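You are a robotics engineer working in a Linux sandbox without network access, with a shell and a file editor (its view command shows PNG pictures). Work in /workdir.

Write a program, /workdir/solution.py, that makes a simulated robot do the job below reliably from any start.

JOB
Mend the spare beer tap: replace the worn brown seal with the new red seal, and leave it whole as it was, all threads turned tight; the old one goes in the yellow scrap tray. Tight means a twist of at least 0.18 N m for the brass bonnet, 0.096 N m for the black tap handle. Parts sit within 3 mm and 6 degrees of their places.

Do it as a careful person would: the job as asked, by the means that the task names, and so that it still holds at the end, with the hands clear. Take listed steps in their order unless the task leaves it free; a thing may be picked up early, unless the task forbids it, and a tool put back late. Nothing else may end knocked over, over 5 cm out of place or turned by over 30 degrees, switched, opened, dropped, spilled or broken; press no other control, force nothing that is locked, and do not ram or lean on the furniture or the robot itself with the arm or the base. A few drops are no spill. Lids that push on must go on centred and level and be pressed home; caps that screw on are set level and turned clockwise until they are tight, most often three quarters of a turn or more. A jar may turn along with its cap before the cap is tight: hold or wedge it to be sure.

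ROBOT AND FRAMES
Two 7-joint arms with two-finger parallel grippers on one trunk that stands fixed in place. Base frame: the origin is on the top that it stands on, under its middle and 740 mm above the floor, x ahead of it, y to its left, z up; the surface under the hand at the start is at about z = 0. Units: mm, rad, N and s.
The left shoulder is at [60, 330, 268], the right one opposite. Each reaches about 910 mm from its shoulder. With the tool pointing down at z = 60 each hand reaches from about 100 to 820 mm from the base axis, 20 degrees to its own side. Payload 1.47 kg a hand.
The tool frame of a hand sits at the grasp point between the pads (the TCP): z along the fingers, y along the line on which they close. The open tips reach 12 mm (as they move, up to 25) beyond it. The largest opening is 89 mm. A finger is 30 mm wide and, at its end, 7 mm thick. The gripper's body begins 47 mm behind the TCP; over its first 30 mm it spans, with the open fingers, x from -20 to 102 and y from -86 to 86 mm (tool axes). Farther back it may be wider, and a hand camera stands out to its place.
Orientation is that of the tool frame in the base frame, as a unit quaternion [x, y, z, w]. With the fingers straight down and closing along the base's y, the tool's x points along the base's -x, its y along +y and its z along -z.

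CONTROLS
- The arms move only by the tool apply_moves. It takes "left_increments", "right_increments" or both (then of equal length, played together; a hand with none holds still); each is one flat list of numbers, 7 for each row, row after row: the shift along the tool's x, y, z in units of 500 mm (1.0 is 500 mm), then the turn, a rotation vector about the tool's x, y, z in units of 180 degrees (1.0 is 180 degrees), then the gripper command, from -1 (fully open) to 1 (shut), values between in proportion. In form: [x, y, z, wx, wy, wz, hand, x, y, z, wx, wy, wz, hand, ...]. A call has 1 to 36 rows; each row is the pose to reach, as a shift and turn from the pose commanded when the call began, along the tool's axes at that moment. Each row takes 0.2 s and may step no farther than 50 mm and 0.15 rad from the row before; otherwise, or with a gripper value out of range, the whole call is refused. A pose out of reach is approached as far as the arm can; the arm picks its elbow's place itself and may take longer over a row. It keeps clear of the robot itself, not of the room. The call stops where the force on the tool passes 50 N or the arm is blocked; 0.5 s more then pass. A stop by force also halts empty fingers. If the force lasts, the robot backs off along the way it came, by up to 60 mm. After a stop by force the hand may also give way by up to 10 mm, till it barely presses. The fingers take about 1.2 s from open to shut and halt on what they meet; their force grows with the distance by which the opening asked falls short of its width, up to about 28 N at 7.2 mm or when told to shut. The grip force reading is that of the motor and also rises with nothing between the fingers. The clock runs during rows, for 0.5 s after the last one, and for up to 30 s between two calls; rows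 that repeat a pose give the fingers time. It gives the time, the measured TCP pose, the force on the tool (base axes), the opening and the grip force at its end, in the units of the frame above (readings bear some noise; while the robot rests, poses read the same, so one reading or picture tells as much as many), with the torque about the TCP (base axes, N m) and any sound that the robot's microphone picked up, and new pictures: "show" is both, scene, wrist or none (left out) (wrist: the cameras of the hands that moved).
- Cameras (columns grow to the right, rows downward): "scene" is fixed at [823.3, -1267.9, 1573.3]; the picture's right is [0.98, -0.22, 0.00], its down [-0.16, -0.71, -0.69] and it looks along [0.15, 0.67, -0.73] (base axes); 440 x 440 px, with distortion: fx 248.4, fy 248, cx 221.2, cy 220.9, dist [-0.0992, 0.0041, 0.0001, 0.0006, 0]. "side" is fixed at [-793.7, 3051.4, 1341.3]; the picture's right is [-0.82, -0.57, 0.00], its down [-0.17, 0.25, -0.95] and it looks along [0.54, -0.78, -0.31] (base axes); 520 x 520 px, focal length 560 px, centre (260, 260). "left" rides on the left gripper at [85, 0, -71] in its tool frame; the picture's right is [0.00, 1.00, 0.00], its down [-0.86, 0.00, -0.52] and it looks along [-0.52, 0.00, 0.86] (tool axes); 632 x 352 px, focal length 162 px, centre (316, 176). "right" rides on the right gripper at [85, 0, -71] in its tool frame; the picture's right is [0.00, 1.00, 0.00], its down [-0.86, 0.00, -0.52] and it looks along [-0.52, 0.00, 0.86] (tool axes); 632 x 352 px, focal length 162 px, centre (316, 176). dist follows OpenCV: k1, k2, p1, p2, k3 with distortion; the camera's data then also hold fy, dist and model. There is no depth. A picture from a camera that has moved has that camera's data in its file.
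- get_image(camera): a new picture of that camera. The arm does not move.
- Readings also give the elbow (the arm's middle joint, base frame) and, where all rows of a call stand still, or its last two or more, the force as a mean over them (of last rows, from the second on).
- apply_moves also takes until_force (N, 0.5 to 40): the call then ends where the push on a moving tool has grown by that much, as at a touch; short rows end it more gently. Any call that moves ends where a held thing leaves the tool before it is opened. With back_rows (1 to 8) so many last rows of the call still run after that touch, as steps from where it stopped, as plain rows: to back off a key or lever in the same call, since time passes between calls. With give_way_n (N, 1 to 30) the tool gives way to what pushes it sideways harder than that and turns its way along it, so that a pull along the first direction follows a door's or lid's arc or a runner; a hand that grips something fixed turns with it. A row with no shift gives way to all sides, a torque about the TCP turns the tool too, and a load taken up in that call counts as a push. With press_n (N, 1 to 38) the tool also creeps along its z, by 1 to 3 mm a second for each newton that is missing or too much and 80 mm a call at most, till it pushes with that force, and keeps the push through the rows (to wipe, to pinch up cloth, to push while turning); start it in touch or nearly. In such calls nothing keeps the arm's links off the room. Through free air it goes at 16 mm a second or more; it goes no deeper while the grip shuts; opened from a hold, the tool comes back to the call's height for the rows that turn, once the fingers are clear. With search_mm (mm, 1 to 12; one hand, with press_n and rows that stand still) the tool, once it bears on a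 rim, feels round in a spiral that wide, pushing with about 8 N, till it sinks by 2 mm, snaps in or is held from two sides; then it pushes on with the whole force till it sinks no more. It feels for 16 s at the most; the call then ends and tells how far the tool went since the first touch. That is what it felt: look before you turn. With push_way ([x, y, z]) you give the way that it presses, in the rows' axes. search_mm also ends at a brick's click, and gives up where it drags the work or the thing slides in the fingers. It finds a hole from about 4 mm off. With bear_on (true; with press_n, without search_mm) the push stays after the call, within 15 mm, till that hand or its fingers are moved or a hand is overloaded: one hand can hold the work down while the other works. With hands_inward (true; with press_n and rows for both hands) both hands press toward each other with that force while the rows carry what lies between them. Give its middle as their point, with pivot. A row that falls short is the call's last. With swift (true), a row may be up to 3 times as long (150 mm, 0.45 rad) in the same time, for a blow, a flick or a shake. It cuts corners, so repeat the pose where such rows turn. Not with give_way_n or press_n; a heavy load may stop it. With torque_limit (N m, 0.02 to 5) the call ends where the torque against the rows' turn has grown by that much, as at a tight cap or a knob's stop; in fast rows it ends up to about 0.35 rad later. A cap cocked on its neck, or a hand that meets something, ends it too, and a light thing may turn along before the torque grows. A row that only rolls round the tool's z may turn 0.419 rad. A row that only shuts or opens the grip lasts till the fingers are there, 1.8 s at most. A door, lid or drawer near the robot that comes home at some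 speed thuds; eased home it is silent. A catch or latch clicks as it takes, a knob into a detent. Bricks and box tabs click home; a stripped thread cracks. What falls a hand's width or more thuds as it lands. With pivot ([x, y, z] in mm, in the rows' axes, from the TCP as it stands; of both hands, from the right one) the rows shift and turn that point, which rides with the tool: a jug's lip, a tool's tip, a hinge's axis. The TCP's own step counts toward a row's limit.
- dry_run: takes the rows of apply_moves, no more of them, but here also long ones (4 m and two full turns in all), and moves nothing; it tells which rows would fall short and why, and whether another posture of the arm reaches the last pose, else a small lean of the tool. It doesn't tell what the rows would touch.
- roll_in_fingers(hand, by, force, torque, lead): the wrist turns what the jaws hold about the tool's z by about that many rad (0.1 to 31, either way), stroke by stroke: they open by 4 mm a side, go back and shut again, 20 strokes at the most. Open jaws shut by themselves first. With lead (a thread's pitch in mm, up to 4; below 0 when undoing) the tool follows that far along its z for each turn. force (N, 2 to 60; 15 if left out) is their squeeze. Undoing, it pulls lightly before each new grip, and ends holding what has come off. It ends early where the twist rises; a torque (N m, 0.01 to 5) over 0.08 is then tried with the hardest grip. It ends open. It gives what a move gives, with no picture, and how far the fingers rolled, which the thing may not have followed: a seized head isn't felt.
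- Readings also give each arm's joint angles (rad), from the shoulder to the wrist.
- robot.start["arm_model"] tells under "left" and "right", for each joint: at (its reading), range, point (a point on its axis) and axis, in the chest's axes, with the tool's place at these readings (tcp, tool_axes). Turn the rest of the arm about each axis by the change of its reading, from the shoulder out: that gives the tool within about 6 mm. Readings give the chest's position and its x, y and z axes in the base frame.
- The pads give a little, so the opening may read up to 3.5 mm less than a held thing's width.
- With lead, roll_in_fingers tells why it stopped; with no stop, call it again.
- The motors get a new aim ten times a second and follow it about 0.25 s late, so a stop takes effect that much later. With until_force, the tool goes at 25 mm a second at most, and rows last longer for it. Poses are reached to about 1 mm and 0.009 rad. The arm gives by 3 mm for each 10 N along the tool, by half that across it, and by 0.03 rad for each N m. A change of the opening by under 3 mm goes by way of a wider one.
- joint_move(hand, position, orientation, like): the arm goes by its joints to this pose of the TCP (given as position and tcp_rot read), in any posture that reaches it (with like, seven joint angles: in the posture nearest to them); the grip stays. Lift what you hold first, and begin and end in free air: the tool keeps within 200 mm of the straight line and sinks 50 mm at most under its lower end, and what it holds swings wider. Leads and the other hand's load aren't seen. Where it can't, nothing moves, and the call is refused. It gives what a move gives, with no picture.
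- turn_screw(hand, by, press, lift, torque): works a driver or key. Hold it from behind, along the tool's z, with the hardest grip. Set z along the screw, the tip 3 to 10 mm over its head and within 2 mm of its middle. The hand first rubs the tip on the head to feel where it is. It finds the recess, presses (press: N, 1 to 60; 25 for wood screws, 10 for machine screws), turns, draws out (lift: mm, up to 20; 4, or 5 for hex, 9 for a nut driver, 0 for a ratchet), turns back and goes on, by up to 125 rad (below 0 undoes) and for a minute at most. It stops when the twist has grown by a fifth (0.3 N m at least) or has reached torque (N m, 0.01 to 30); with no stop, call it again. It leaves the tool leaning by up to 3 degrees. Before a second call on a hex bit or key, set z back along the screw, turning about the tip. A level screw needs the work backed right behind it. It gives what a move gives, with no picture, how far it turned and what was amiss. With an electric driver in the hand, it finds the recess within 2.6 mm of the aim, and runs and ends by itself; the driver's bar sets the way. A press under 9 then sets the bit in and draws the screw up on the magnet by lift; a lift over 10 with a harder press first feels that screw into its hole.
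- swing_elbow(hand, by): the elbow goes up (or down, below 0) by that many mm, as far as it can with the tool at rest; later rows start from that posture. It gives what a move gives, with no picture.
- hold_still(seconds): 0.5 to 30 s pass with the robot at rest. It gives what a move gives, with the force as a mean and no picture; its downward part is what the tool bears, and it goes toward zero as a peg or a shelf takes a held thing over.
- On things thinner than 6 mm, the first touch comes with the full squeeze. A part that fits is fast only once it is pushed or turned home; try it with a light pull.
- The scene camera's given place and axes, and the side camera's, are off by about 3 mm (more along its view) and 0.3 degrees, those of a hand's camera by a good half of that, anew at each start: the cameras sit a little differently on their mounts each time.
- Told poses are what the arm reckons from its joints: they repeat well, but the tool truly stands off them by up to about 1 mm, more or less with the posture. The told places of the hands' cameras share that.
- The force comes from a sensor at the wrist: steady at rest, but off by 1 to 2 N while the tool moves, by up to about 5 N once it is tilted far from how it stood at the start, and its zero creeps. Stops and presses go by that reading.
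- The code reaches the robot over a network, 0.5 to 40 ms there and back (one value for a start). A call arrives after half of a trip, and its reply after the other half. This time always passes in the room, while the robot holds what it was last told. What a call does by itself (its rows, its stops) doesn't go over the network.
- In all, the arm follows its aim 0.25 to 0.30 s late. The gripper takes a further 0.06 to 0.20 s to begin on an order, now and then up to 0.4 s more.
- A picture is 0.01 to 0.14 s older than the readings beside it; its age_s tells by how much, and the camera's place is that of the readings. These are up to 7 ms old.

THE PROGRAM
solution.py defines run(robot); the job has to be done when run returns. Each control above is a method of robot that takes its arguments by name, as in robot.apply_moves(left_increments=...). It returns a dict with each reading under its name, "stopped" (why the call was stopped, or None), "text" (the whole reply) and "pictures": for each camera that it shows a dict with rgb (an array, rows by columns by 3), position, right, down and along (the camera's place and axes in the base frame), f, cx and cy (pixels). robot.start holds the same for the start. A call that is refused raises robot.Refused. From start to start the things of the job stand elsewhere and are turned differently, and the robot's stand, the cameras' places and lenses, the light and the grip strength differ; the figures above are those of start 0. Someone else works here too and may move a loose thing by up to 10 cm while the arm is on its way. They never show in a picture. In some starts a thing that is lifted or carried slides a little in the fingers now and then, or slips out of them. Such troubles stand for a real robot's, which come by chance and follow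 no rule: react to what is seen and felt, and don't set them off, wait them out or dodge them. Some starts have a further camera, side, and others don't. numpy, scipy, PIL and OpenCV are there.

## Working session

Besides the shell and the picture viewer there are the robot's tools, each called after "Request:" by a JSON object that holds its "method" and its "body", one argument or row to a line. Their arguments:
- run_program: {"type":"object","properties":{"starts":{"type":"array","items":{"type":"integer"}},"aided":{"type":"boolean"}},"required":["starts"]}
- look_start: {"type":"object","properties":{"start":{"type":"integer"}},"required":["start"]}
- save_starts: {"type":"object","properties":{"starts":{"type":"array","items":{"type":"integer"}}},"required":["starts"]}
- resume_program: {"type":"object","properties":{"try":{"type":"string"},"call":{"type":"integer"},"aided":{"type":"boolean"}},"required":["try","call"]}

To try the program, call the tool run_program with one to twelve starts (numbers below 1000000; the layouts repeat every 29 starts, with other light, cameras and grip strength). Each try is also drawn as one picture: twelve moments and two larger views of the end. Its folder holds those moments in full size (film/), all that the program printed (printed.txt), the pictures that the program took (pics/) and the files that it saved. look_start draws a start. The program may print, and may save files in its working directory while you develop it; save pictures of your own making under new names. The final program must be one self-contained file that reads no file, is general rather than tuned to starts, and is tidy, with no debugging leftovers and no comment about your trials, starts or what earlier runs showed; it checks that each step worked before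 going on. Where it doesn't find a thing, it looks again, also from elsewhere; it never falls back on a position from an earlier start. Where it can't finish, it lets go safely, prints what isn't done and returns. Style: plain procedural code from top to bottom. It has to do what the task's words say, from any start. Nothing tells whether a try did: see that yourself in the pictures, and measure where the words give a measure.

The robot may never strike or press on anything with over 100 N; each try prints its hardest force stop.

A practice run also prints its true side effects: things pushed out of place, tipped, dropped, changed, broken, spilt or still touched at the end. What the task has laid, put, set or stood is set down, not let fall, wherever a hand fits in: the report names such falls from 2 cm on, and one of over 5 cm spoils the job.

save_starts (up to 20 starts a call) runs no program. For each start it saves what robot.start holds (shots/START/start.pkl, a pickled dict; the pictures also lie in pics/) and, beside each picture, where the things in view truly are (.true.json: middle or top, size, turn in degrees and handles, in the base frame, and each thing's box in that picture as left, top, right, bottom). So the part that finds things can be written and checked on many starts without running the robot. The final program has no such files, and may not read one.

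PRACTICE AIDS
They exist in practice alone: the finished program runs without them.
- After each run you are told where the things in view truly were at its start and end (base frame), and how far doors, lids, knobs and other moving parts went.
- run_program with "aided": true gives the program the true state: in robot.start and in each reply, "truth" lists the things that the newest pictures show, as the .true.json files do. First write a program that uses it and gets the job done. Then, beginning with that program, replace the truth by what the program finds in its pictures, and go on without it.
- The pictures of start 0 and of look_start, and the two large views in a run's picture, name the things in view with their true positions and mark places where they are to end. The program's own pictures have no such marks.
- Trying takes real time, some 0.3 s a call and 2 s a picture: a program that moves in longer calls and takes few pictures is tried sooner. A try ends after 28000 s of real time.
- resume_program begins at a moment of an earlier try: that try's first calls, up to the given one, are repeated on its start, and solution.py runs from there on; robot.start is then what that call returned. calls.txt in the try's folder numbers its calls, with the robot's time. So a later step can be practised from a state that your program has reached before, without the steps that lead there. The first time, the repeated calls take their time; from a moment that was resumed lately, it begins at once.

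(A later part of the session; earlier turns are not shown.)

```bash
cd /workdir; cat dev/trace.py dev/ed.py; ls runs/021_start55; awk 'NR>=325 && NR<=420' runs/021_start55/trace.txt | cut -c1-230
```

```text
# ======== development wrapper ========
import sys as _sys, pickle as _pk, time as _time
_NAMES={'new red seal':'new seal','worn brown seal':'worn seal','white lever washer':'washer','brass bonnet':'bonnet','black tap handle':'handle','scrap tray':'tray'}
_D={'n':0,'truth':{},'pics':[]}
def _where():
    f=_sys._getframe(2);names=[];part=None
    while f and f.f_code.co_name!='run':
        names.append(f.f_code.co_name)
        if part is None and isinstance(f.f_locals.get('part'),str):part=f.f_locals['part']
        f=f.f_back
    if part is None and job.load: part=job.load.part
    return [n for n in names[::-1] if n not in('move','carry','persist','check_outcome','rise','move_to_height','<listcomp>','<lambda>','<genexpr>')],part
class _Spy:
    def __init__(s,r): s._r=r;s.start=r.start;s.Refused=r.Refused;s.log=open('trace.txt','w')
    def __getattr__(s,name):
        fn=getattr(s._r,name)
        def w(**k):
            names,part=_where();tag=f"{part}:{'/'.join(names[-3:])}"
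            try: r=fn(**k)
            except s.Refused as e:
                print('  REFUSED',name,tag,str(e)[:200],file=s.log,flush=True);raise
            _D['n']+=1
            if _D['n']>1150: raise SystemError('call cap')
            h=k.get('hand') or k.get('camera') or ('left' if 'left_increments' in k else 'right' if 'right_increments' in k else _D.get('h','right'));_D['h']=h
            if name=='get_image':
                T={_NAMES[t['name']]:t for t in r.get('truth') or [] if t['name'] in _NAMES};_D['truth'].update(T)
                p=dict(r['pictures'][h]);p['rgb']=cv2.imencode('.png',p['rgb'])[1]
                _pk.dump(dict(n=_D['n'],names=names,part=part,hand=h,pic=p,truth=T,reading={a:b for a,b in job.reading.items() if a not in('pictures','truth','arm_model')},held=job.load and job.load.part,axis=getattr(job,'axis',None),places={k:v.foot for k,v in job.places.items()},ups={k:v.upward for k,v in job.places.items()},tray=getattr(job,'tray',None) and vars(job.tray),shift=job.camera_shifts.get(h)),s.__dict__.setdefault('pf',None) or s.__dict__.__setitem__('pf',open('views.pkl','wb')) or s.pf);s.pf.flush()
                t=T.get(part);extra=''
                if t:
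                    P,R=measured(h);extra=f"true {t['centre']} yaw {t['yaw']} tilt {t['tilt']} in tool {np.round(R.inv().apply(np.array(t['centre'])-P),1)}"
                print(_D['n'],'PIC',h[0],tag,extra,file=s.log,flush=True)
            elif name=='dry_run': print(_D['n'],'DRY',tag,r['text'][:150].replace('\n',' | '),file=s.log,flush=True)
            else:
                e=(Rotation.from_quat(r[h+'_tcp_rot'])*Rotation.from_quat([0,1,0,0]).inv()).as_euler('xyz',degrees=True)
                ex=[x for x in r['text'].split('\n') if not x.startswith(('time','left_','right_','chest','head pan','left joints','right joints','stop'))]
                st=(r['stopped'] or '');st='TOUCH' if 'as much as was asked' in st else 'TORQUE' if 'torque grew' in st else st
                print(_D['n'],r['time'],h[0],tag,r[h+'_position'],f"e {e[1]:.1f} {e[2]:.1f}",'F',r[h+'_wrist_force'],'Mz',r[h+'_moment'][2],'op',r[h+'_opening'],r[h+'_finger_force'],st,ex or '',file=s.log,flush=True)
            return r
        return w
_run=run
def run(robot):
    np.set_printoptions(suppress=True,precision=2)
    spy=_Spy(robot);_D['spy']=spy
    import builtins
    def _p(*a,**k):
        builtins.print(*a,**k)
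        if 'file' not in k: builtins.print('#####',*a,file=spy.log,flush=True)
    globals()['print']=_p
    t=_time.process_time()
    _sp=spot_part
    def _spot(views,part):
        P=_sp(views,part);t=_D['truth'].get(part)
        print('   SPOT',part,None if P is None else (P.foot+P.upward*PARTS[part]['height']/2,P.upward),'true',t and (t['centre'],t['tilt']),file=spy.log,flush=True);return P
    globals()['spot_part']=_spot
    _run(spy)
    print('shifts',job.camera_shifts,'axis',job.axis,file=spy.log)
    print('cpu',round(_time.process_time()-t),file=spy.log,flush=True)
def sub(f,a,b,n=1):
    f='/workdir/src/'+f;s=open(f).read(); assert s.count(a)>=1,(f,a); open(f,'w').write(s.replace(a,b) if n==0 else s.replace(a,b,n))
def cut(f,a,b,new):
    f='/workdir/src/'+f;s=open(f).read(); i=s.index(a); j=s.index(b,i) if b else len(s); open(f,'w').write(s[:i]+new+s[j:])
calls.txt
film
film.png
pics
printed.txt
solution.py
trace.txt
views.pkl
313 544.9 r handle:pick_up/come_near/set_jaws [279.8, -110.3, 290.0] e -0.1 -30.9 F [0.1, 0.2, 0.4] Mz 0.0 op 40.0 0.0  
314 547.4 r handle:travel/swing_to/joint_move [461.0, 32.0, 290.1] e 0.1 -135.1 F [0.3, 0.1, 0.6] Mz 0.01 op 40.0 0.0  
315 DRY handle:come_near/approach/in_reach every row is in reach
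316 549.0 r handle:pick_up/come_near/approach [461.0, 32.1, 168.3] e 0.1 -135.0 F [0.0, 0.1, 0.5] Mz 0.03 op 40.0 0.2  
317 549.7 r handle:pick_up/come_near/approach [460.7, 31.9, 168.4] e 0.1 -135.0 F [-0.1, 0.2, 0.3] Mz 0.02 op 40.0 0.1  
318 551.6 r handle:pick_up/come_near/approach [461.0, 31.8, 137.7] e 0.1 -135.0 F [0.1, 0.2, 0.6] Mz 0.02 op 40.0 0.1  
319 PIC r handle:pick_up/look true [460.0, 31.0, 48.0] yaw -177.0 tilt 0 in tool [-1.4 -0.4 89.7]
   SPOT handle (array([460.48,  31.29,  48.  ]), array([0., 0., 1.])) true ([460.0, 31.0, 48.0], 0)
320 553.1 r handle:pick_up [460.3, 30.7, 127.0] e 0.1 -135.0 F [0.4, 0.0, 0.4] Mz 0.02 op 40.0 0.1  
321 PIC r handle:pick_up/look true [460.0, 31.0, 48.0] yaw -177.0 tilt 0 in tool [-0.1 -0.6 79. ]
   SPOT handle (array([460.6 ,  31.48,  48.  ]), array([0., 0., 1.])) true ([460.0, 31.0, 48.0], 0)
322 554.2 r handle:pick_up [460.6, 31.8, 127.2] e 0.1 -135.0 F [0.5, 0.1, 0.1] Mz 0.01 op 40.0 0.0  
323 559.9 r handle:pick_up [460.8, 31.4, 78.2] e 0.1 -135.0 F [0.0, 0.1, 0.5] Mz 0.02 op 40.0 0.0  
324 561.2 r handle:pick_up/shut_on/set_jaws [460.9, 31.4, 78.3] e 0.1 -135.0 F [0.2, 0.2, 0.4] Mz 0.02 op 26.8 28.1  
325 564.8 r handle:pick_up/draw_out [460.7, 31.8, 138.1] e 0.1 -135.0 F [-0.2, 0.2, -0.5] Mz 0.01 op 26.8 28.0  
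326 565.7 r handle:travel/swing_to/withdraw [460.3, 31.2, 167.0] e 0.1 -135.0 F [0.0, 0.3, -0.7] Mz 0.02 op 26.8 27.7  
327 567.4 r handle:travel/swing_to/withdraw [460.8, 31.6, 290.7] e 0.1 -135.0 F [-0.3, 0.3, -0.4] Mz 0.02 op 26.8 27.9  
328 569.0 r handle:travel/swing_to/joint_move [279.9, -110.4, 289.5] e 0.1 -135.0 F [-0.1, 0.5, -0.4] Mz 0.01 op 26.8 28.4  
329 571.3 r handle:put_on/go_over_tap [280.2, -110.2, 290.6] e 0.0 7.6 F [0.1, 0.3, -0.3] Mz 0.0 op 26.8 27.8  
330 572.2 r handle:put_on/go_over_tap [280.3, -110.1, 270.9] e 0.0 7.5 F [0.2, 0.0, -0.4] Mz 0.01 op 26.8 27.7  
331 574.8 r handle:put_on [280.0, -110.0, 232.4] e 0.0 7.5 F [-0.1, 0.3, -0.4] Mz 0.01 op 26.8 27.9  
332 575.5 r handle:put_on/lower_onto_stem/feel_slide [279.2, -103.9, 232.8] e 0.0 7.5 F [0.0, -0.1, -0.4] Mz 0.02 op 26.8 28.0  
333 577.8 r handle:lower_onto_stem/feel_slide/lower_load [279.1, -103.8, 225.0] e 0.0 7.5 F [-0.4, -0.3, 0.8] Mz 0.01 op 26.8 27.9 TOUCH 
334 578.5 r handle:put_on/lower_onto_stem/feel_slide [279.1, -103.7, 226.8] e 0.0 7.5 F [-0.1, -0.2, -0.4] Mz 0.03 op 26.8 28.1  
335 579.2 r handle:put_on/lower_onto_stem [279.8, -109.9, 228.4] e 0.0 7.5 F [-0.1, -0.1, -0.3] Mz 0.01 op 26.8 28.0  
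336 581.0 r handle:put_on/lower_onto_stem/lower_load [280.1, -110.5, 223.4] e 0.1 7.5 F [-0.2, -0.3, -0.2] Mz 0.02 op 26.8 28.0 TOUCH 
337 581.7 r handle:put_on/lower_onto_stem/lower_load [279.9, -110.3, 225.3] e 0.0 7.5 F [-0.1, 0.0, -0.3] Mz 0.02 op 26.8 27.8  
338 582.9 r handle:put_on/lower_onto_stem/lower_load [279.9, -110.2, 223.2] e 0.1 7.5 F [-0.8, -0.2, 0.0] Mz 0.02 op 26.8 28.1 TOUCH 
339 583.6 r handle:put_on/screw_on [279.9, -110.2, 223.2] e 0.1 7.5 F [-0.9, -0.4, 2.3] Mz 0.02 op 26.8 27.9  
340 591.2 r handle:put_on/screw_on [280.4, -110.4, 221.7] e 0.0 82.5 F [0.1, -0.1, -0.7] Mz 0.02 op 26.8 28.3  
341 591.9 r handle:put_on/screw_on [280.3, -110.2, 223.0] e 0.0 82.6 F [0.2, 0.0, -0.4] Mz 0.01 op 26.8 28.3  
342 593.0 r handle:put_on/screw_on/comes_away [280.0, -110.4, 226.1] e 0.0 82.6 F [0.0, 0.0, -0.5] Mz 0.0 op 26.8 28.0  
343 594.1 r handle:screw_on/lift_off_stem/draw_out [280.0, -109.9, 237.1] e 0.0 82.6 F [0.3, 0.1, -0.5] Mz 0.01 op 26.8 28.0  
##### Trying again: the handle's thread did not take.
344 595.5 r handle:travel/swing_to/withdraw [279.8, -110.6, 290.0] e 0.0 82.6 F [-0.2, 0.0, -0.7] Mz 0.01 op 26.8 27.5  
345 598.8 r handle:travel/swing_to/joint_move [460.3, 29.5, 290.5] e 0.0 -135.1 F [0.2, 0.0, -0.4] Mz 0.0 op 26.8 27.7  
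346 DRY handle:set_down/approach/in_reach every row is in reach
347 599.9 r handle:stand_on_table/set_down/approach [460.1, 29.7, 207.1] e -0.0 -135.1 F [-0.3, 0.1, -0.1] Mz 0.02 op 26.8 28.0  
348 600.6 r handle:stand_on_table/set_down/approach [459.8, 29.5, 207.1] e -0.0 -135.1 F [-0.3, 0.3, 0.2] Mz 0.03 op 26.8 27.3  
349 603.2 r handle:stand_on_table/set_down/approach [460.1, 29.9, 161.6] e -0.0 -135.1 F [-0.4, 0.0, -0.3] Mz 0.0 op 26.8 28.2  
350 PIC r handle:stand_on_table/set_down/look true [459.0, 30.0, 131.0] yaw -177.0 tilt 1 in tool [-0.7 -0.9 30.6]
351 605.8 r handle:free_hands/stand_on_table/set_down [460.2, 29.7, 117.1] e -0.0 -135.1 F [-0.2, -0.1, 0.0] Mz 0.02 op 26.8 28.2  
352 612.8 r handle:stand_on_table/set_down/lower_load [460.3, 30.2, 78.0] e -0.0 -135.1 F [-0.6, -0.2, 0.7] Mz 0.01 op 26.8 27.2 TOUCH 
353 613.9 r handle:set_down/release/set_jaws [460.3, 30.2, 77.9] e -0.0 -135.1 F [-0.1, -0.1, 0.4] Mz 0.02 op 40.4 0.1  
354 615.7 r handle:free_hands/stand_on_table/set_down [460.0, 29.8, 133.4] e -0.0 -135.1 F [-0.2, -0.2, 0.0] Mz 0.01 op 40.4 0.1  
355 PIC r handle:stand_on_table/check_standing/look true [460.0, 30.0, 48.0] yaw -177.0 tilt 0 in tool [ 0.2 -0.3 85.4]
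   SPOT handle (array([460.15,  30.75,  48.  ]), array([0., 0., 1.])) true ([460.0, 30.0, 48.0], 0)
356 617.2 r None:free_hands/withdraw [460.1, 29.8, 207.7] e -0.0 -135.1 F [-0.3, 0.2, 0.3] Mz 0.03 op 40.4 0.0  
357 618.5 r None:free_hands/withdraw [460.0, 29.6, 291.0] e -0.0 -135.1 F [-0.4, 0.1, 0.6] Mz 0.02 op 40.4 0.1  
358 619.5 r handle:pick_up/come_near/set_jaws [459.8, 29.9, 290.2] e -0.0 -135.1 F [-0.5, 0.1, 0.3] Mz 0.02 op 40.4 0.1  
359 620.2 r handle:travel/swing_to/joint_move [459.9, 30.9, 290.1] e -0.0 -135.1 F [0.0, -0.1, 0.3] Mz 0.03 op 40.4 0.0  
360 DRY handle:come_near/approach/in_reach every row is in reach
361 621.7 r handle:pick_up/come_near/approach [460.8, 31.1, 168.1] e -0.0 -135.1 F [-0.1, 0.1, 0.6] Mz 0.0 op 40.4 0.0  
362 622.5 r handle:pick_up/come_near/approach [460.4, 31.0, 168.0] e -0.0 -135.1 F [0.1, 0.0, 0.2] Mz 0.01 op 40.4 0.0  
363 624.4 r handle:pick_up/come_near/approach [460.2, 30.7, 137.8] e -0.0 -135.1 F [-0.3, -0.1, 0.4] Mz 0.01 op 40.4 0.0  
364 PIC r handle:pick_up/look true [460.0, 30.0, 48.0] yaw -177.0 tilt 0 in tool [-0.6  0.2 89.8]
   SPOT handle (array([460.14,  30.65,  48.  ]), array([0., 0., 1.])) true ([460.0, 30.0, 48.0], 0)
365 625.9 r handle:pick_up [460.2, 30.8, 127.1] e -0.0 -135.1 F [0.1, 0.1, 0.2] Mz 0.02 op 40.4 0.1  
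366 PIC r handle:pick_up/look true [460.0, 30.0, 48.0] yaw -177.0 tilt 0 in tool [-0.6  0.3 79.1]
   SPOT handle (array([460.05,  30.56,  48.  ]), array([0., 0., 1.])) true ([460.0, 30.0, 48.0], 0)
367 627.0 r handle:pick_up [460.2, 30.8, 127.0] e -0.0 -135.1 F [0.1, 0.0, 0.0] Mz 0.03 op 40.4 0.0  
368 632.7 r handle:pick_up [460.2, 30.4, 77.7] e -0.0 -135.1 F [0.0, 0.5, 0.0] Mz 0.02 op 40.4 0.1  
369 634.0 r handle:pick_up/shut_on/set_jaws [460.2, 30.4, 77.8] e -0.1 -135.1 F [-0.1, 0.4, 0.5] Mz 0.03 op 26.8 28.1  
370 637.6 r handle:pick_up/draw_out [460.0, 30.5, 138.2] e -0.0 -135.1 F [0.2, 0.3, -0.5] Mz 0.01 op 26.8 27.9  
371 638.5 r handle:travel/swing_to/withdraw [460.1, 30.6, 167.6] e -0.0 -135.1 F [-0.3, -0.4, -0.5] Mz 0.02 op 26.8 28.1  
372 640.0 r handle:travel/swing_to/withdraw [459.9, 30.8, 289.7] e -0.3 -135.1 F [-0.1, 0.3, -0.8] Mz 0.01 op 26.8 28.1  
373 641.8 r handle:travel/swing_to/joint_move [280.1, -109.9, 289.8] e -0.1 -135.2 F [-0.3, 0.4, -0.8] Mz 0.02 op 26.4 28.0  
374 644.1 r handle:put_on/go_over_tap [280.4, -110.3, 289.6] e -0.0 7.3 F [-0.1, 0.2, -0.1] Mz 0.0 op 26.4 27.4  
375 645.3 r handle:put_on/go_over_tap [280.5, -110.2, 271.0] e -0.0 7.6 F [-0.1, 0.0, -0.5] Mz 0.02 op 26.4 28.2  
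376 648.2 r handle:put_on [279.4, -110.4, 232.2] e 0.1 7.6 F [-1.4, -0.5, -0.4] Mz 0.01 op 26.4 27.2 TOUCH 
377 648.9 r handle:put_on/lower_onto_stem/feel_slide [279.5, -110.0, 232.1] e 0.3 7.3 F [-1.5, -20.2, 4.7] Mz 0.0 op 26.8 27.4  
378 650.0 r handle:lower_onto_stem/feel_slide/lower_load [279.5, -110.1, 232.1] e 0.4 7.3 F [-1.2, -1.4, 0.2] Mz 0.03 op 26.8 27.8 TOUCH 
379 651.5 r handle:lower_onto_stem/feel_slide/lower_load [279.7, -110.0, 233.1] e 0.4 7.3 F [0.1, 0.2, -0.5] Mz 0.01 op 26.8 28.0  
380 652.7 r handle:lower_onto_stem/feel_slide/lower_load [279.6, -110.5, 231.9] e 0.3 7.3 F [0.1, 0.4, 0.8] Mz 0.02 op 26.8 27.9 TOUCH 
381 654.2 r handle:put_on/lower_onto_stem/feel_slide [279.8, -110.5, 234.5] e 0.3 7.3 F [-0.3, -0.1, -0.4] Mz 0.01 op 26.8 27.9  
382 655.0 r handle:put_on/lower_onto_stem [280.8, -116.3, 237.1] e 0.4 7.3 F [-0.2, 1.0, 2.0] Mz 0.02 op 26.8 27.6  
383 656.0 r handle:put_on/lower_onto_stem/lower_load [280.6, -116.2, 237.2] e 0.4 7.3 F [-0.1, 0.0, 0.6] Mz 0.02 op 26.8 27.9 TOUCH 
384 656.7 r handle:put_on/lower_onto_stem/lower_load [280.3, -116.5, 239.2] e 0.4 7.3 F [0.2, 0.3, -0.6] Mz 0.02 op 26.8 27.7  
385 658.0 r handle:put_on/lower_onto_stem/lower_load [280.2, -116.4, 237.4] e 0.4 7.3 F [-0.3, 0.0, 0.9] Mz 0.01 op 26.8 27.8 TOUCH 
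386 658.7 r handle:put_on/lower_onto_stem [279.3, -116.5, 238.9] e 0.3 7.3 F [0.1, 0.2, -0.5] Mz 0.0 op 26.8 28.2  
387 660.1 r handle:put_on/lower_onto_stem/lower_load [279.1, -116.8, 237.2] e 0.4 7.3 F [-0.2, 0.0, 0.6] Mz 0.0 op 26.8 27.6 TOUCH 
388 660.8 r handle:put_on/lower_onto_stem/lower_load [279.1, -117.2, 238.3] e 0.4 7.3 F [-0.1, 0.2, -0.3] Mz 0.0 op 26.8 28.3  
389 662.1 r handle:put_on/lower_onto_stem/lower_load [279.3, -116.7, 237.3] e 0.4 7.3 F [0.1, 0.2, 0.6] Mz 0.01 op 26.8 27.8 TOUCH 
390 662.8 r handle:put_on/lower_onto_stem [280.5, -115.7, 239.0] e 0.4 7.3 F [-0.1, 0.1, -0.6] Mz 0.01 op 26.8 28.3  
391 664.1 r handle:put_on/lower_onto_stem/lower_load [280.6, -115.4, 237.4] e 0.4 7.3 F [-0.4, 0.4, 0.3] Mz 0.01 op 26.8 27.6 TOUCH 
392 664.9 r handle:put_on/lower_onto_stem/lower_load [280.6, -115.8, 239.1] e 0.3 7.3 F [-0.1, 0.4, -0.5] Mz 0.02 op 26.8 27.9  
393 666.1 r handle:put_on/lower_onto_stem/lower_load [280.8, -115.3, 237.2] e 0.4 7.3 F [0.2, 0.1, 0.6] Mz 0.02 op 26.8 28.0 TOUCH 
394 666.9 r handle:put_on/lower_onto_stem [281.7, -116.6, 238.9] e 0.4 7.3 F [0.2, 0.2, -0.3] Mz 0.01 op 26.8 27.6  
395 668.2 r handle:put_on/lower_onto_stem/lower_load [281.6, -116.6, 237.3] e 0.4 7.3 F [-0.2, 0.1, 0.4] Mz 0.02 op 26.8 28.1 TOUCH 
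396 668.9 r handle:put_on/lower_onto_stem/lower_load [281.5, -116.5, 238.9] e 0.3 7.3 F [-0.1, 0.0, -0.4] Mz 0.03 op 26.8 27.9  
397 670.2 r handle:put_on/lower_onto_stem/lower_load [281.5, -116.4, 237.3] e 0.4 7.3 F [-0.2, -0.4, 0.7] Mz 0.02 op 26.8 27.7 TOUCH 
398 671.0 r handle:put_on/lower_onto_stem [280.4, -117.1, 239.0] e 0.3 7.3 F [-0.1, -0.1, -0.3] Mz 0.02 op 26.8 27.4  
399 672.2 r handle:put_on/lower_onto_stem/lower_load [280.5, -117.2, 237.2] e 0.4 7.3 F [-0.2, -0.4, 0.5] Mz 0.01 op 26.8 27.6 TOUCH 
400 673.0 r handle:put_on/lower_onto_stem/lower_load [280.3, -117.4, 239.1] e 0.4 7.3 F [0.1, -0.1, -0.1] Mz 0.01 op 26.8 27.4  
401 674.3 r handle:put_on/lower_onto_stem/lower_load [280.6, -117.3, 237.3] e 0.4 7.3 F [-0.3, -0.1, 0.5] Mz 0.01 op 26.8 28.1 TOUCH 
402 675.0 r handle:put_on/lower_onto_stem [278.4, -116.9, 238.8] e 0.3 7.3 F [0.0, 0.4, -0.3] Mz 0.02 op 26.8 28.5  
```

```bash
cd /workdir; awk 'NR>=420 && NR<=520' runs/021_start55/trace.txt | cut -c1-190 | grep -v "lower_onto_stem" | head -50; cat runs/021_start55/printed.txt | head -8; grep -n "TOUCH" runs/0{19,21}_*/trace.txt | grep -E ":put_on \[" | cut -c1-200
```

```text
438 711.7 r handle:put_on/screw_on [280.8, -116.4, 237.3] e 0.4 7.3 F [-0.7, -0.7, 2.7] Mz 0.03 op 26.8 28.1  
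439 720.4 r handle:put_on/screw_on [280.7, -116.1, 237.3] e 0.1 82.1 F [-1.7, 1.0, 5.7] Mz 0.04 op 26.8 27.8  
440 721.1 r handle:put_on/screw_on [280.8, -116.0, 237.3] e 0.2 82.0 F [-1.4, 0.7, 4.0] Mz 0.04 op 26.8 27.9  
441 722.3 r handle:put_on/screw_on/comes_away [280.2, -116.2, 238.9] e 0.4 82.3 F [-0.1, -0.2, -0.6] Mz 0.02 op 26.8 27.9  
442 723.0 r handle:put_on/screw_on/comes_away [280.5, -116.3, 237.3] e 0.4 82.3 F [-0.5, -0.3, 2.5] Mz 0.03 op 26.8 28.3  
443 724.5 r handle:grip_anew/release/set_jaws [280.6, -116.3, 236.2] e 0.4 82.3 F [-0.2, -0.1, 0.1] Mz 0.02 op 39.6 0.1  ['heard: thud']
444 725.3 r handle:put_on/screw_on/grip_anew [280.1, -116.8, 218.9] e 0.5 82.3 F [-0.3, 0.1, 0.4] Mz 0.03 op 39.6 0.0  
445 728.4 r handle:put_on/screw_on/grip_anew [280.0, -117.2, 219.3] e 0.5 7.8 F [-0.2, 0.1, 0.7] Mz 0.02 op 39.6 0.1  
446 729.7 r handle:grip_anew/shut_on/set_jaws [280.1, -116.7, 219.3] e 0.5 7.8 F [-0.2, 0.2, 0.0] Mz 0.03 op 0.0 23.1  
##### Trying again: the fingers missed the handle.
447 730.9 r None:free_hands/release/set_jaws [280.1, -116.7, 219.3] e 0.5 7.8 F [-0.1, -0.1, 0.4] Mz 0.02 op 12.8 0.0  
448 732.0 r None:free_hands/withdraw [280.3, -115.8, 289.6] e 0.4 7.8 F [-0.1, -0.1, 0.1] Mz 0.02 op 12.8 0.1  
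449 733.3 r handle:unscrew/lower_round/set_jaws [280.4, -115.7, 289.5] e 0.4 7.8 F [-0.2, -0.1, 0.3] Mz 0.02 op 40.0 0.1  
450 736.6 r handle:travel/swing_to/joint_move [280.0, -110.7, 289.5] e -0.3 -135.1 F [-0.4, -0.1, 0.2] Mz 0.02 op 40.0 0.0  
451 737.5 r handle:unscrew/lower_round/go_over_tap [280.2, -110.4, 283.7] e -0.3 -135.0 F [-0.4, -0.1, 0.1] Mz 0.03 op 40.0 0.1  
452 741.6 r handle:take_off/unscrew/lower_round [280.4, -110.4, 215.9] e -0.3 -135.0 F [-0.3, -0.1, 0.5] Mz 0.03 op 40.0 0.1  
453 743.6 r handle:take_off/unscrew/grip_anew [280.1, -110.3, 215.6] e -0.2 82.1 F [0.1, -0.1, 0.4] Mz 0.04 op 40.0 0.1  
454 744.9 r handle:grip_anew/shut_on/set_jaws [280.1, -110.3, 215.6] e -0.1 82.5 F [0.1, 0.2, 0.2] Mz 0.03 op 0.0 22.9  
##### Trying again: the fingers missed the handle.
455 746.0 r None:free_hands/release/set_jaws [280.1, -110.3, 215.6] e -0.1 82.5 F [-0.1, 0.2, 0.3] Mz 0.03 op 12.8 0.0  
456 747.1 r None:free_hands/withdraw [279.3, -110.7, 289.9] e -0.1 82.5 F [0.0, -0.1, 0.1] Mz 0.01 op 12.8 0.0  
457 748.5 r handle:unscrew/lower_round/set_jaws [279.4, -110.7, 289.9] e -0.1 82.5 F [-0.1, -0.3, 0.2] Mz 0.02 op 40.0 0.0  
458 751.7 r handle:travel/swing_to/joint_move [280.2, -110.1, 289.6] e -0.1 -135.1 F [-0.4, -0.4, 0.2] Mz 0.02 op 40.0 0.0  
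459 752.6 r handle:unscrew/lower_round/go_over_tap [280.4, -110.0, 283.8] e -0.1 -135.2 F [-0.5, 0.1, 0.1] Mz 0.02 op 40.0 0.1  
460 756.8 r handle:take_off/unscrew/lower_round [280.2, -109.9, 215.9] e -0.1 -135.2 F [-0.1, 0.1, 0.1] Mz 0.03 op 40.0 0.1  
461 758.7 r handle:take_off/unscrew/grip_anew [280.2, -110.0, 216.6] e -0.2 82.1 F [-0.1, 0.0, 0.3] Mz 0.02 op 40.0 0.0  
462 760.2 r handle:grip_anew/shut_on/set_jaws [280.2, -110.0, 216.2] e -0.2 82.3 F [-0.2, 0.1, -0.2] Mz 0.03 op 0.0 22.7  
##### Trying again: the fingers missed the handle.
463 761.4 r None:free_hands/release/set_jaws [280.2, -110.0, 216.1] e -0.2 82.3 F [-0.1, -0.1, -0.1] Mz 0.02 op 12.8 0.0  
464 762.5 r None:free_hands/withdraw [279.8, -111.0, 290.2] e -0.2 82.3 F [0.1, 0.2, -0.3] Mz 0.02 op 12.8 0.0  
465 763.8 r handle:unscrew/lower_round/set_jaws [280.0, -110.6, 290.2] e -0.2 82.3 F [-0.3, 0.0, 0.2] Mz 0.02 op 40.0 0.0  
466 767.0 r handle:travel/swing_to/joint_move [280.5, -110.6, 290.0] e 0.1 -135.0 F [-0.1, 0.4, 0.2] Mz 0.03 op 40.0 0.1  
467 768.0 r handle:unscrew/lower_round/go_over_tap [280.3, -110.3, 283.5] e 0.1 -135.0 F [-0.4, 0.1, 0.1] Mz 0.03 op 40.0 0.1  
468 772.1 r handle:take_off/unscrew/lower_round [280.0, -109.9, 216.1] e 0.1 -135.0 F [-0.1, 0.3, 0.0] Mz 0.03 op 40.0 0.1  
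469 774.0 r handle:take_off/unscrew/grip_anew [279.9, -110.2, 215.8] e 0.0 82.1 F [-0.4, 0.2, 0.3] Mz 0.03 op 40.0 0.1  
470 775.6 r handle:grip_anew/shut_on/set_jaws [280.0, -110.2, 215.9] e 0.0 82.5 F [-0.1, 0.4, -0.2] Mz 0.02 op 0.0 23.3  
##### Trying again: the fingers missed the handle.
471 776.7 r None:free_hands/release/set_jaws [279.9, -110.2, 215.9] e 0.0 82.5 F [-0.4, 0.3, -0.1] Mz 0.03 op 12.8 0.0  
472 777.8 r None:free_hands/withdraw [279.9, -110.6, 289.8] e 0.0 82.5 F [0.1, 0.0, -0.1] Mz 0.02 op 12.8 0.1  
473 779.2 r handle:unscrew/lower_round/set_jaws [280.0, -110.5, 289.9] e 0.0 82.5 F [0.2, 0.2, 0.0] Mz 0.02 op 40.0 0.0  
474 782.4 r handle:travel/swing_to/joint_move [280.3, -110.3, 289.9] e 0.0 -135.1 F [0.1, -0.2, 0.1] Mz 0.03 op 40.0 0.0  
475 783.3 r handle:unscrew/lower_round/go_over_tap [280.4, -110.1, 284.2] e 0.0 -135.1 F [-0.3, 0.0, 0.1] Mz 0.02 op 40.0 0.1  
476 787.4 r handle:take_off/unscrew/lower_round [280.2, -110.3, 215.7] e -0.1 -135.1 F [-0.4, 0.6, 0.1] Mz 0.02 op 40.0 0.0  
477 789.4 r handle:take_off/unscrew/grip_anew [280.3, -110.7, 216.4] e -0.1 82.1 F [-0.6, 0.3, 0.4] Mz 0.02 op 40.0 0.1  
478 790.7 r handle:grip_anew/shut_on/set_jaws [280.3, -110.6, 216.5] e -0.1 82.3 F [-0.1, 0.4, 0.5] Mz 0.02 op 0.0 22.9  
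##### Trying again: the fingers missed the handle.
479 791.8 r None:free_hands/release/set_jaws [280.3, -110.6, 216.5] e -0.1 82.3 F [0.0, 0.3, 0.5] Mz 0.03 op 12.8 0.1  
480 793.0 r None:free_hands/withdraw [279.7, -110.5, 289.8] e -0.2 82.3 F [-0.1, 0.3, 0.0] Mz 0.02 op 12.8 0.0  
481 794.3 r handle:unscrew/lower_round/set_jaws [279.7, -110.4, 289.8] e -0.2 82.3 F [0.2, -0.1, 0.1] Mz 0.02 op 40.0 0.1  
482 797.5 r handle:travel/swing_to/joint_move [280.1, -110.0, 289.6] e -0.3 -135.0 F [-0.2, 0.4, 0.4] Mz 0.02 op 40.0 0.1  
The bonnet is tight: it bore 0.37 N m.
Trying again: the handle's thread did not take.
Trying again: the fingers missed the handle.
Trying again: the fingers missed the handle.
Trying again: the fingers missed the handle.
Trying again: the fingers missed the handle.
Trying again: the fingers missed the handle.
Trying again: the fingers missed the handle.
runs/021_start55/trace.txt:394:376 648.2 r handle:put_on [279.4, -110.4, 232.2] e 0.1 7.6 F [-1.4, -0.5, -0.4] Mz 0.01 op 26.4 27.2 TOUCH 
```

```bash
cd /workdir; grep -n "stand_aside\|aside" runs/021_start54/trace.txt | cut -c1-200 | head; grep -n "joint_move" runs/021_start54/trace.txt | cut -c1-170 | head -50; cat runs/021_start54/printed.txt; ls runs/021_start54/film
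```

```text
1:1 3.7 l None:stand_aside/swing_to/joint_move [160.0, 750.3, 399.6] e -0.1 -103.4 F [0.0, 0.0, 0.0] Mz 0.01 op 88.8 0.1  
72:70 139.9 r None:stand_aside/swing_to/joint_move [160.0, -750.1, 399.9] e 0.3 103.3 F [-0.5, 0.2, 0.7] Mz 0.0 op 39.6 0.0  
87:85 157.8 l None:stand_aside/swing_to/withdraw [280.0, 90.2, 289.7] e -0.2 -107.0 F [-0.4, -0.3, -0.2] Mz 0.0 op 60.0 0.0  
88:86 161.2 l None:stand_aside/swing_to/joint_move [159.6, 750.1, 400.2] e -0.1 -103.2 F [-0.4, -0.5, 0.1] Mz 0.0 op 60.0 0.1  
452:430 753.4 r None:stand_aside/swing_to/joint_move [159.5, -750.2, 400.0] e -0.1 103.2 F [0.8, 0.6, 0.3] Mz -0.01 op 40.4 0.1  
1:1 3.7 l None:stand_aside/swing_to/joint_move [160.0, 750.3, 399.6] e -0.1 -103.4 F [0.0, 0.0, 0.0] Mz 0.01 op 88.8 0.1  
2:2 9.6 r None:travel/swing_to/joint_move [280.0, 85.3, 309.8] e 0.0 110.2 F [-0.4, 0.5, -0.2] Mz 0.01 op 88.8 0.0  
4:4 12.1 r None:travel/swing_to/joint_move [279.9, 84.8, 309.9] e 0.1 -163.7 F [-0.3, 0.3, -0.1] Mz 0.0 op 88.8 0.0  
6:6 14.7 r None:travel/swing_to/joint_move [279.9, 84.9, 309.8] e 0.1 -72.2 F [0.0, 0.5, 0.0] Mz 0.0 op 88.8 0.1  
8:8 17.1 r None:travel/swing_to/joint_move [279.7, 85.2, 310.0] e 0.0 13.8 F [-0.1, 0.3, 0.2] Mz 0.01 op 88.8 0.0  
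12:11 22.7 r handle:travel/swing_to/joint_move [280.5, 89.6, 290.1] e -0.1 -117.5 F [-0.3, 0.4, 0.3] Mz 0.01 op 39.6 0.1  
31:30 48.0 r handle:travel/swing_to/joint_move [280.1, 90.0, 289.9] e -0.1 -117.8 F [-0.5, 0.1, -0.1] Mz 0.0 op 39.2 0.1  
58:57 116.0 r handle:travel/swing_to/joint_move [300.3, -169.0, 290.5] e 0.1 -30.0 F [-0.2, -0.1, -0.5] Mz 0.0 op 26.8 27.4  
72:70 139.9 r None:stand_aside/swing_to/joint_move [160.0, -750.1, 399.9] e 0.3 103.3 F [-0.5, 0.2, 0.7] Mz 0.0 op 39.6 0.0  
73:71 143.1 l None:travel/swing_to/joint_move [279.7, 90.4, 290.5] e 0.0 -107.0 F [-0.3, 0.1, 0.3] Mz 0.0 op 88.8 0.0  
88:86 161.2 l None:stand_aside/swing_to/joint_move [159.6, 750.1, 400.2] e -0.1 -103.2 F [-0.4, -0.5, 0.1] Mz 0.0 op 60.0 0.1  
89:87 165.5 r None:travel/swing_to/joint_move [279.8, 90.3, 289.7] e 0.0 2.7 F [-0.5, -0.1, 0.4] Mz -0.01 op 39.6 0.1  
105:103 184.3 r bonnet:travel/swing_to/joint_move [280.1, 90.3, 289.9] e -0.0 -117.7 F [-0.3, 0.0, 0.4] Mz 0.0 op 46.4 0.0  
132:130 255.8 r bonnet:travel/swing_to/joint_move [359.7, 210.3, 290.1] e 0.2 -105.0 F [-0.5, -0.1, -0.8] Mz 0.0 op 33.6 28.1  
147:144 278.2 r washer:travel/swing_to/joint_move [280.2, 90.2, 290.3] e -0.1 -117.6 F [-0.1, 0.0, -0.1] Mz 0.01 op 34.8 0.0  
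154:151 294.4 r washer:travel/swing_to/joint_move [279.8, -49.8, 290.5] e 0.0 -0.2 F [-0.6, 0.3, -0.1] Mz 0.01 op 22.4 27.9  
169:165 315.7 r worn seal:travel/swing_to/joint_move [280.5, 90.2, 289.7] e -0.2 -117.5 F [0.1, 0.2, 0.1] Mz 0.0 op 35.2 0.1  
176:172 329.1 r worn seal:travel/swing_to/joint_move [250.2, 269.4, 289.5] e 0.0 -179.9 F [-0.3, 0.1, 0.3] Mz 0.0 op 22.4 27.8  
178:174 330.2 r worn seal:travel/swing_to/joint_move [250.1, 269.5, 289.6] e -0.0 165.2 F [-0.2, 0.3, -0.1] Mz 0.0 op 22.4 28.4  
193:188 354.3 r new seal:travel/swing_to/joint_move [300.6, -7.5, 290.2] e -19.9 14.9 F [-0.2, 0.1, 0.2] Mz -0.01 op 35.2 0.1  
210:202 379.6 r new seal:travel/swing_to/joint_move [139.4, 79.4, 289.9] e -20.3 -89.7 F [0.0, 0.3, 0.2] Mz 0.01 op 20.8 27.6  
225:216 400.0 r new seal:travel/swing_to/joint_move [140.6, 51.3, 290.2] e -0.2 -90.2 F [-0.3, 0.7, 0.3] Mz 0.01 op 34.8 0.0  
241:230 420.4 r new seal:travel/swing_to/joint_move [281.4, 90.2, 290.3] e -0.1 -118.2 F [-0.2, 0.5, 0.2] Mz 0.0 op 20.8 28.0  
251:240 442.3 r washer:travel/swing_to/joint_move [278.3, -49.4, 290.1] e -0.1 -0.3 F [-0.3, 0.2, 0.1] Mz 0.0 op 34.8 0.1  
267:254 464.9 r washer:travel/swing_to/joint_move [280.0, 90.1, 290.1] e 0.3 -117.7 F [-0.1, 0.6, 0.3] Mz 0.0 op 22.4 28.1  
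277:264 484.2 r bonnet:travel/swing_to/joint_move [361.6, 211.5, 289.9] e -0.2 -104.8 F [-0.2, 0.5, 0.4] Mz -0.01 op 46.4 0.0  
293:278 505.8 r bonnet:travel/swing_to/joint_move [280.0, 90.1, 290.1] e 0.0 -117.7 F [-0.4, 0.8, -0.3] Mz 0.0 op 33.6 28.1  
358:342 608.4 r handle:travel/swing_to/joint_move [296.3, -168.2, 289.9] e -0.2 -90.2 F [0.2, 1.0, 1.1] Mz -0.01 op 40.0 0.1  
374:356 630.6 r handle:travel/swing_to/joint_move [280.0, 90.8, 290.0] e 0.1 -117.6 F [0.1, 0.5, 0.0] Mz -0.02 op 26.8 27.7  
433:414 728.2 r None:travel/swing_to/joint_move [250.0, 269.7, 310.3] e -0.2 120.5 F [0.7, 0.6, 0.2] Mz -0.01 op 40.4 0.0  
435:416 730.6 r None:travel/swing_to/joint_move [250.0, 269.3, 309.7] e -0.0 -153.4 F [0.7, 0.8, 0.5] Mz -0.01 op 40.4 0.1  
437:418 733.2 r None:travel/swing_to/joint_move [250.5, 268.8, 309.7] e -0.0 -61.8 F [0.8, 0.2, 0.5] Mz -0.02 op 40.4 0.0  
439:420 735.7 r None:travel/swing_to/joint_move [249.9, 269.1, 310.0] e 0.1 24.3 F [0.3, 0.4, 0.5] Mz -0.01 op 40.4 0.0  
442:422 741.8 r worn seal:travel/swing_to/joint_move [250.7, 268.8, 310.0] e 0.1 120.7 F [0.7, 0.4, 0.6] Mz 0.0 op 40.4 0.0  
444:424 744.3 r worn seal:travel/swing_to/joint_move [250.8, 268.3, 310.5] e -0.1 -153.7 F [0.8, 0.8, 0.6] Mz 0.0 op 40.4 0.1  
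446:426 746.9 r worn seal:travel/swing_to/joint_move [250.8, 268.8, 309.8] e -0.1 -61.8 F [0.8, 0.7, 0.4] Mz -0.02 op 40.4 0.1  
448:428 749.4 r worn seal:travel/swing_to/joint_move [250.6, 268.4, 309.6] e -0.1 24.1 F [0.7, 0.5, 0.1] Mz -0.01 op 40.4 0.1  
452:430 753.4 r None:stand_aside/swing_to/joint_move [159.5, -750.2, 400.0] e -0.1 103.2 F [0.8, 0.6, 0.3] Mz -0.01 op 40.4 0.1  
Trying again: the new seal needs a better grip for the tap.
The bonnet is tight: it bore 0.38 N m.
The handle is tight: it bore 0.41 N m.
The tap is mended.
00_0s.png
01_28s.png
02_70s.png
03_101s.png
04_131s.png
05_166s.png
06_246s.png
07_306s.png
08_380s.png
09_470s.png
10_652s.png
11_753s.png
```

View /workdir/runs/021_start54/film.png

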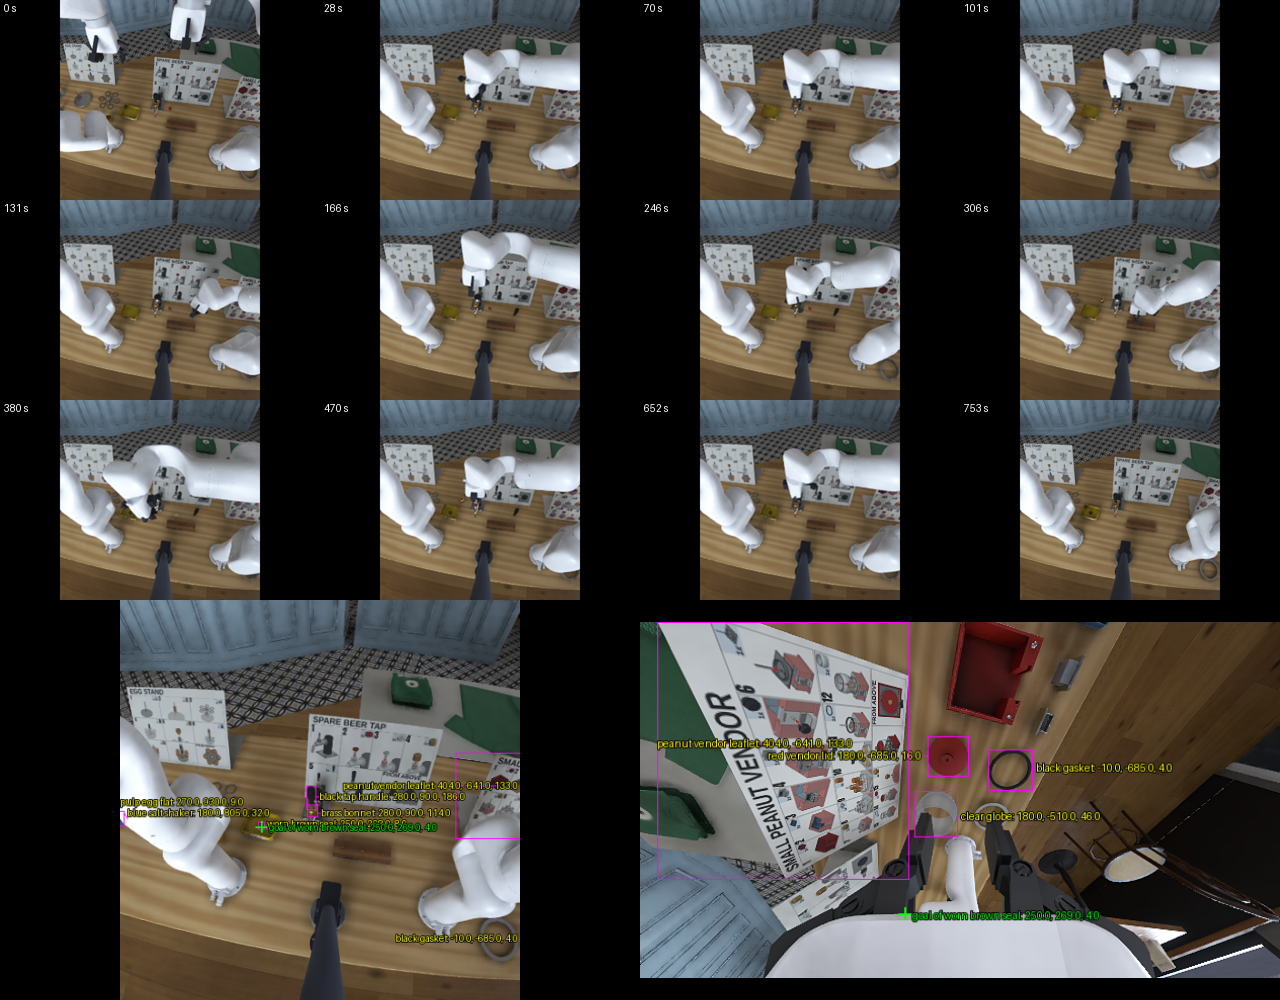

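```bash
cd /workdir; python3 -c "
from PIL import Image,ImageDraw
import glob
fs=sorted(glob.glob('runs/021_start54/film/*.png'))
im=Image.open(fs[0]);print(im.size)
W,H=im.size
out=Image.new('RGB',(6*260,2*420))
for i,f in enumerate(fs):
    im=Image.open(f).convert('RGB');c=im.crop((int(W*.7),int(H*.3),W,int(H*.78))).resize((260,420),Image.LANCZOS)
    ImageDraw.Draw(c).text((4,4),f.split('/')[-1],fill=(255,255,0))
    out.paste(c,((i%6)*260,(i//6)*420))
out.save('view/leaf54.png')"; sed -n 60,90p runs/021_start54/trace.txt | cut -c1-200; sed -n 68,72p runs/021_start54/calls.txt | cut -c1-400
```

```text
(640, 400)
59 117.3 r handle:stand_on_table/set_down/approach [299.8, -169.8, 206.3] e 0.2 -30.0 F [-0.5, -0.1, -0.2] Mz 0.01 op 26.8 28.1  
60 118.9 r handle:stand_on_table/set_down/approach [299.8, -169.5, 207.2] e 0.2 -30.0 F [-0.5, 0.0, 0.0] Mz 0.0 op 26.8 27.6  
61 121.5 r handle:stand_on_table/set_down/approach [299.8, -169.3, 161.7] e -0.2 -30.0 F [-0.3, 0.0, -0.2] Mz 0.0 op 26.8 27.9  
62 PIC r handle:stand_on_table/set_down/look true [300.0, -170.0, 131.0] yaw -84.0 tilt 0 in tool [-0.4 -0.5 30.7]
63 124.1 r handle:stand_on_table/set_down [300.6, -169.7, 116.8] e -0.2 -30.0 F [-0.4, 0.1, -0.5] Mz 0.0 op 26.8 27.9  
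64 130.9 r handle:stand_on_table/set_down/lower_load [300.1, -169.5, 78.9] e -0.2 -30.0 F [-0.3, 0.2, 0.6] Mz 0.01 op 26.8 27.9 TOUCH 
65 132.3 r handle:set_down/release/set_jaws [300.1, -169.5, 78.9] e -0.2 -30.0 F [-0.5, -0.1, 0.5] Mz 0.0 op 39.6 0.2  
66 134.1 r handle:stand_on_table/set_down [300.0, -170.1, 134.4] e -0.2 -30.0 F [-0.5, 0.2, 0.5] Mz 0.0 op 39.6 0.2  
67 PIC r handle:stand_on_table/check_standing/look true [300.0, -170.0, 48.0] yaw -84.0 tilt 0 in tool [ 0.3 -0.2 86.4]
   SPOT handle (array([ 296.52, -167.86,   48.  ]), array([0., 0., 1.])) true ([300.0, -170.0, 48.0], 0)
68 135.6 r None:free_hands/withdraw [299.6, -169.9, 207.0] e -0.2 -30.0 F [-0.4, 0.1, 0.5] Mz 0.0 op 39.6 0.0  
69 136.8 r None:free_hands/withdraw [299.8, -170.1, 289.6] e -0.2 -30.0 F [-0.4, 0.2, -0.2] Mz 0.0 op 39.6 0.0  
70 139.9 r None:stand_aside/swing_to/joint_move [160.0, -750.1, 399.9] e 0.3 103.3 F [-0.5, 0.2, 0.7] Mz 0.0 op 39.6 0.0  
71 143.1 l None:travel/swing_to/joint_move [279.7, 90.4, 290.5] e 0.0 -107.0 F [-0.3, 0.1, 0.3] Mz 0.0 op 88.8 0.0  
72 144.4 l None:align_cameras/align_camera/set_jaws [280.0, 90.3, 290.1] e 0.0 -107.0 F [-0.3, -0.3, -0.1] Mz 0.0 op 60.0 0.0  
73 146.2 l None:align_cameras/align_camera [280.1, 90.2, 214.8] e 0.0 -107.0 F [-0.5, -0.8, 0.0] Mz 0.0 op 60.0 0.1  
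74 PIC l None:align_cameras/align_camera/look 
75 148.3 l None:align_cameras/align_camera [280.0, 90.3, 214.8] e 0.0 132.6 F [-0.2, -0.4, -0.1] Mz 0.0 op 60.0 0.0  
76 PIC l None:align_cameras/align_camera/look 
77 150.3 l None:align_cameras/align_camera [280.1, 90.3, 215.2] e 0.1 12.2 F [-0.6, 0.2, -0.5] Mz -0.01 op 60.0 0.1  
78 PIC l None:align_cameras/align_camera/look 
79 152.0 l None:align_cameras/align_camera [280.5, 90.3, 154.7] e 0.1 12.2 F [-0.4, -0.6, -0.2] Mz 0.01 op 60.0 0.1  
80 PIC l None:align_cameras/align_camera/look 
81 154.1 l None:align_cameras/align_camera [280.1, 89.8, 155.1] e 0.0 132.5 F [-0.4, -0.3, 0.0] Mz 0.01 op 60.0 0.1  
82 PIC l None:align_cameras/align_camera/look 
83 156.1 l None:align_cameras/align_camera [280.0, 90.3, 154.8] e -0.2 -107.1 F [-0.4, -0.7, -0.1] Mz 0.01 op 60.0 0.1  
84 PIC l None:align_cameras/align_camera/look 
85 157.8 l None:stand_aside/swing_to/withdraw [280.0, 90.2, 289.7] e -0.2 -107.0 F [-0.4, -0.3, -0.2] Mz 0.0 op 60.0 0.0  
86 161.2 l None:stand_aside/swing_to/joint_move [159.6, 750.1, 400.2] e -0.1 -103.2 F [-0.4, -0.5, 0.1] Mz 0.0 op 60.0 0.1  
87 165.5 r None:travel/swing_to/joint_move [279.8, 90.3, 289.7] e 0.0 2.7 F [-0.5, -0.1, 0.4] Mz -0.01 op 39.6 0.1  
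88 166.7 r None:align_cameras/align_camera/set_jaws [279.9, 90.2, 289.7] e -0.0 2.6 F [0.0, -0.1, 0.2] Mz -0.01 op 60.4 0.1  
68 135.6 s apply_moves
69 136.8 s apply_moves
70 139.9 s joint_move
71 143.1 s joint_move
72 144.4 s apply_moves
```

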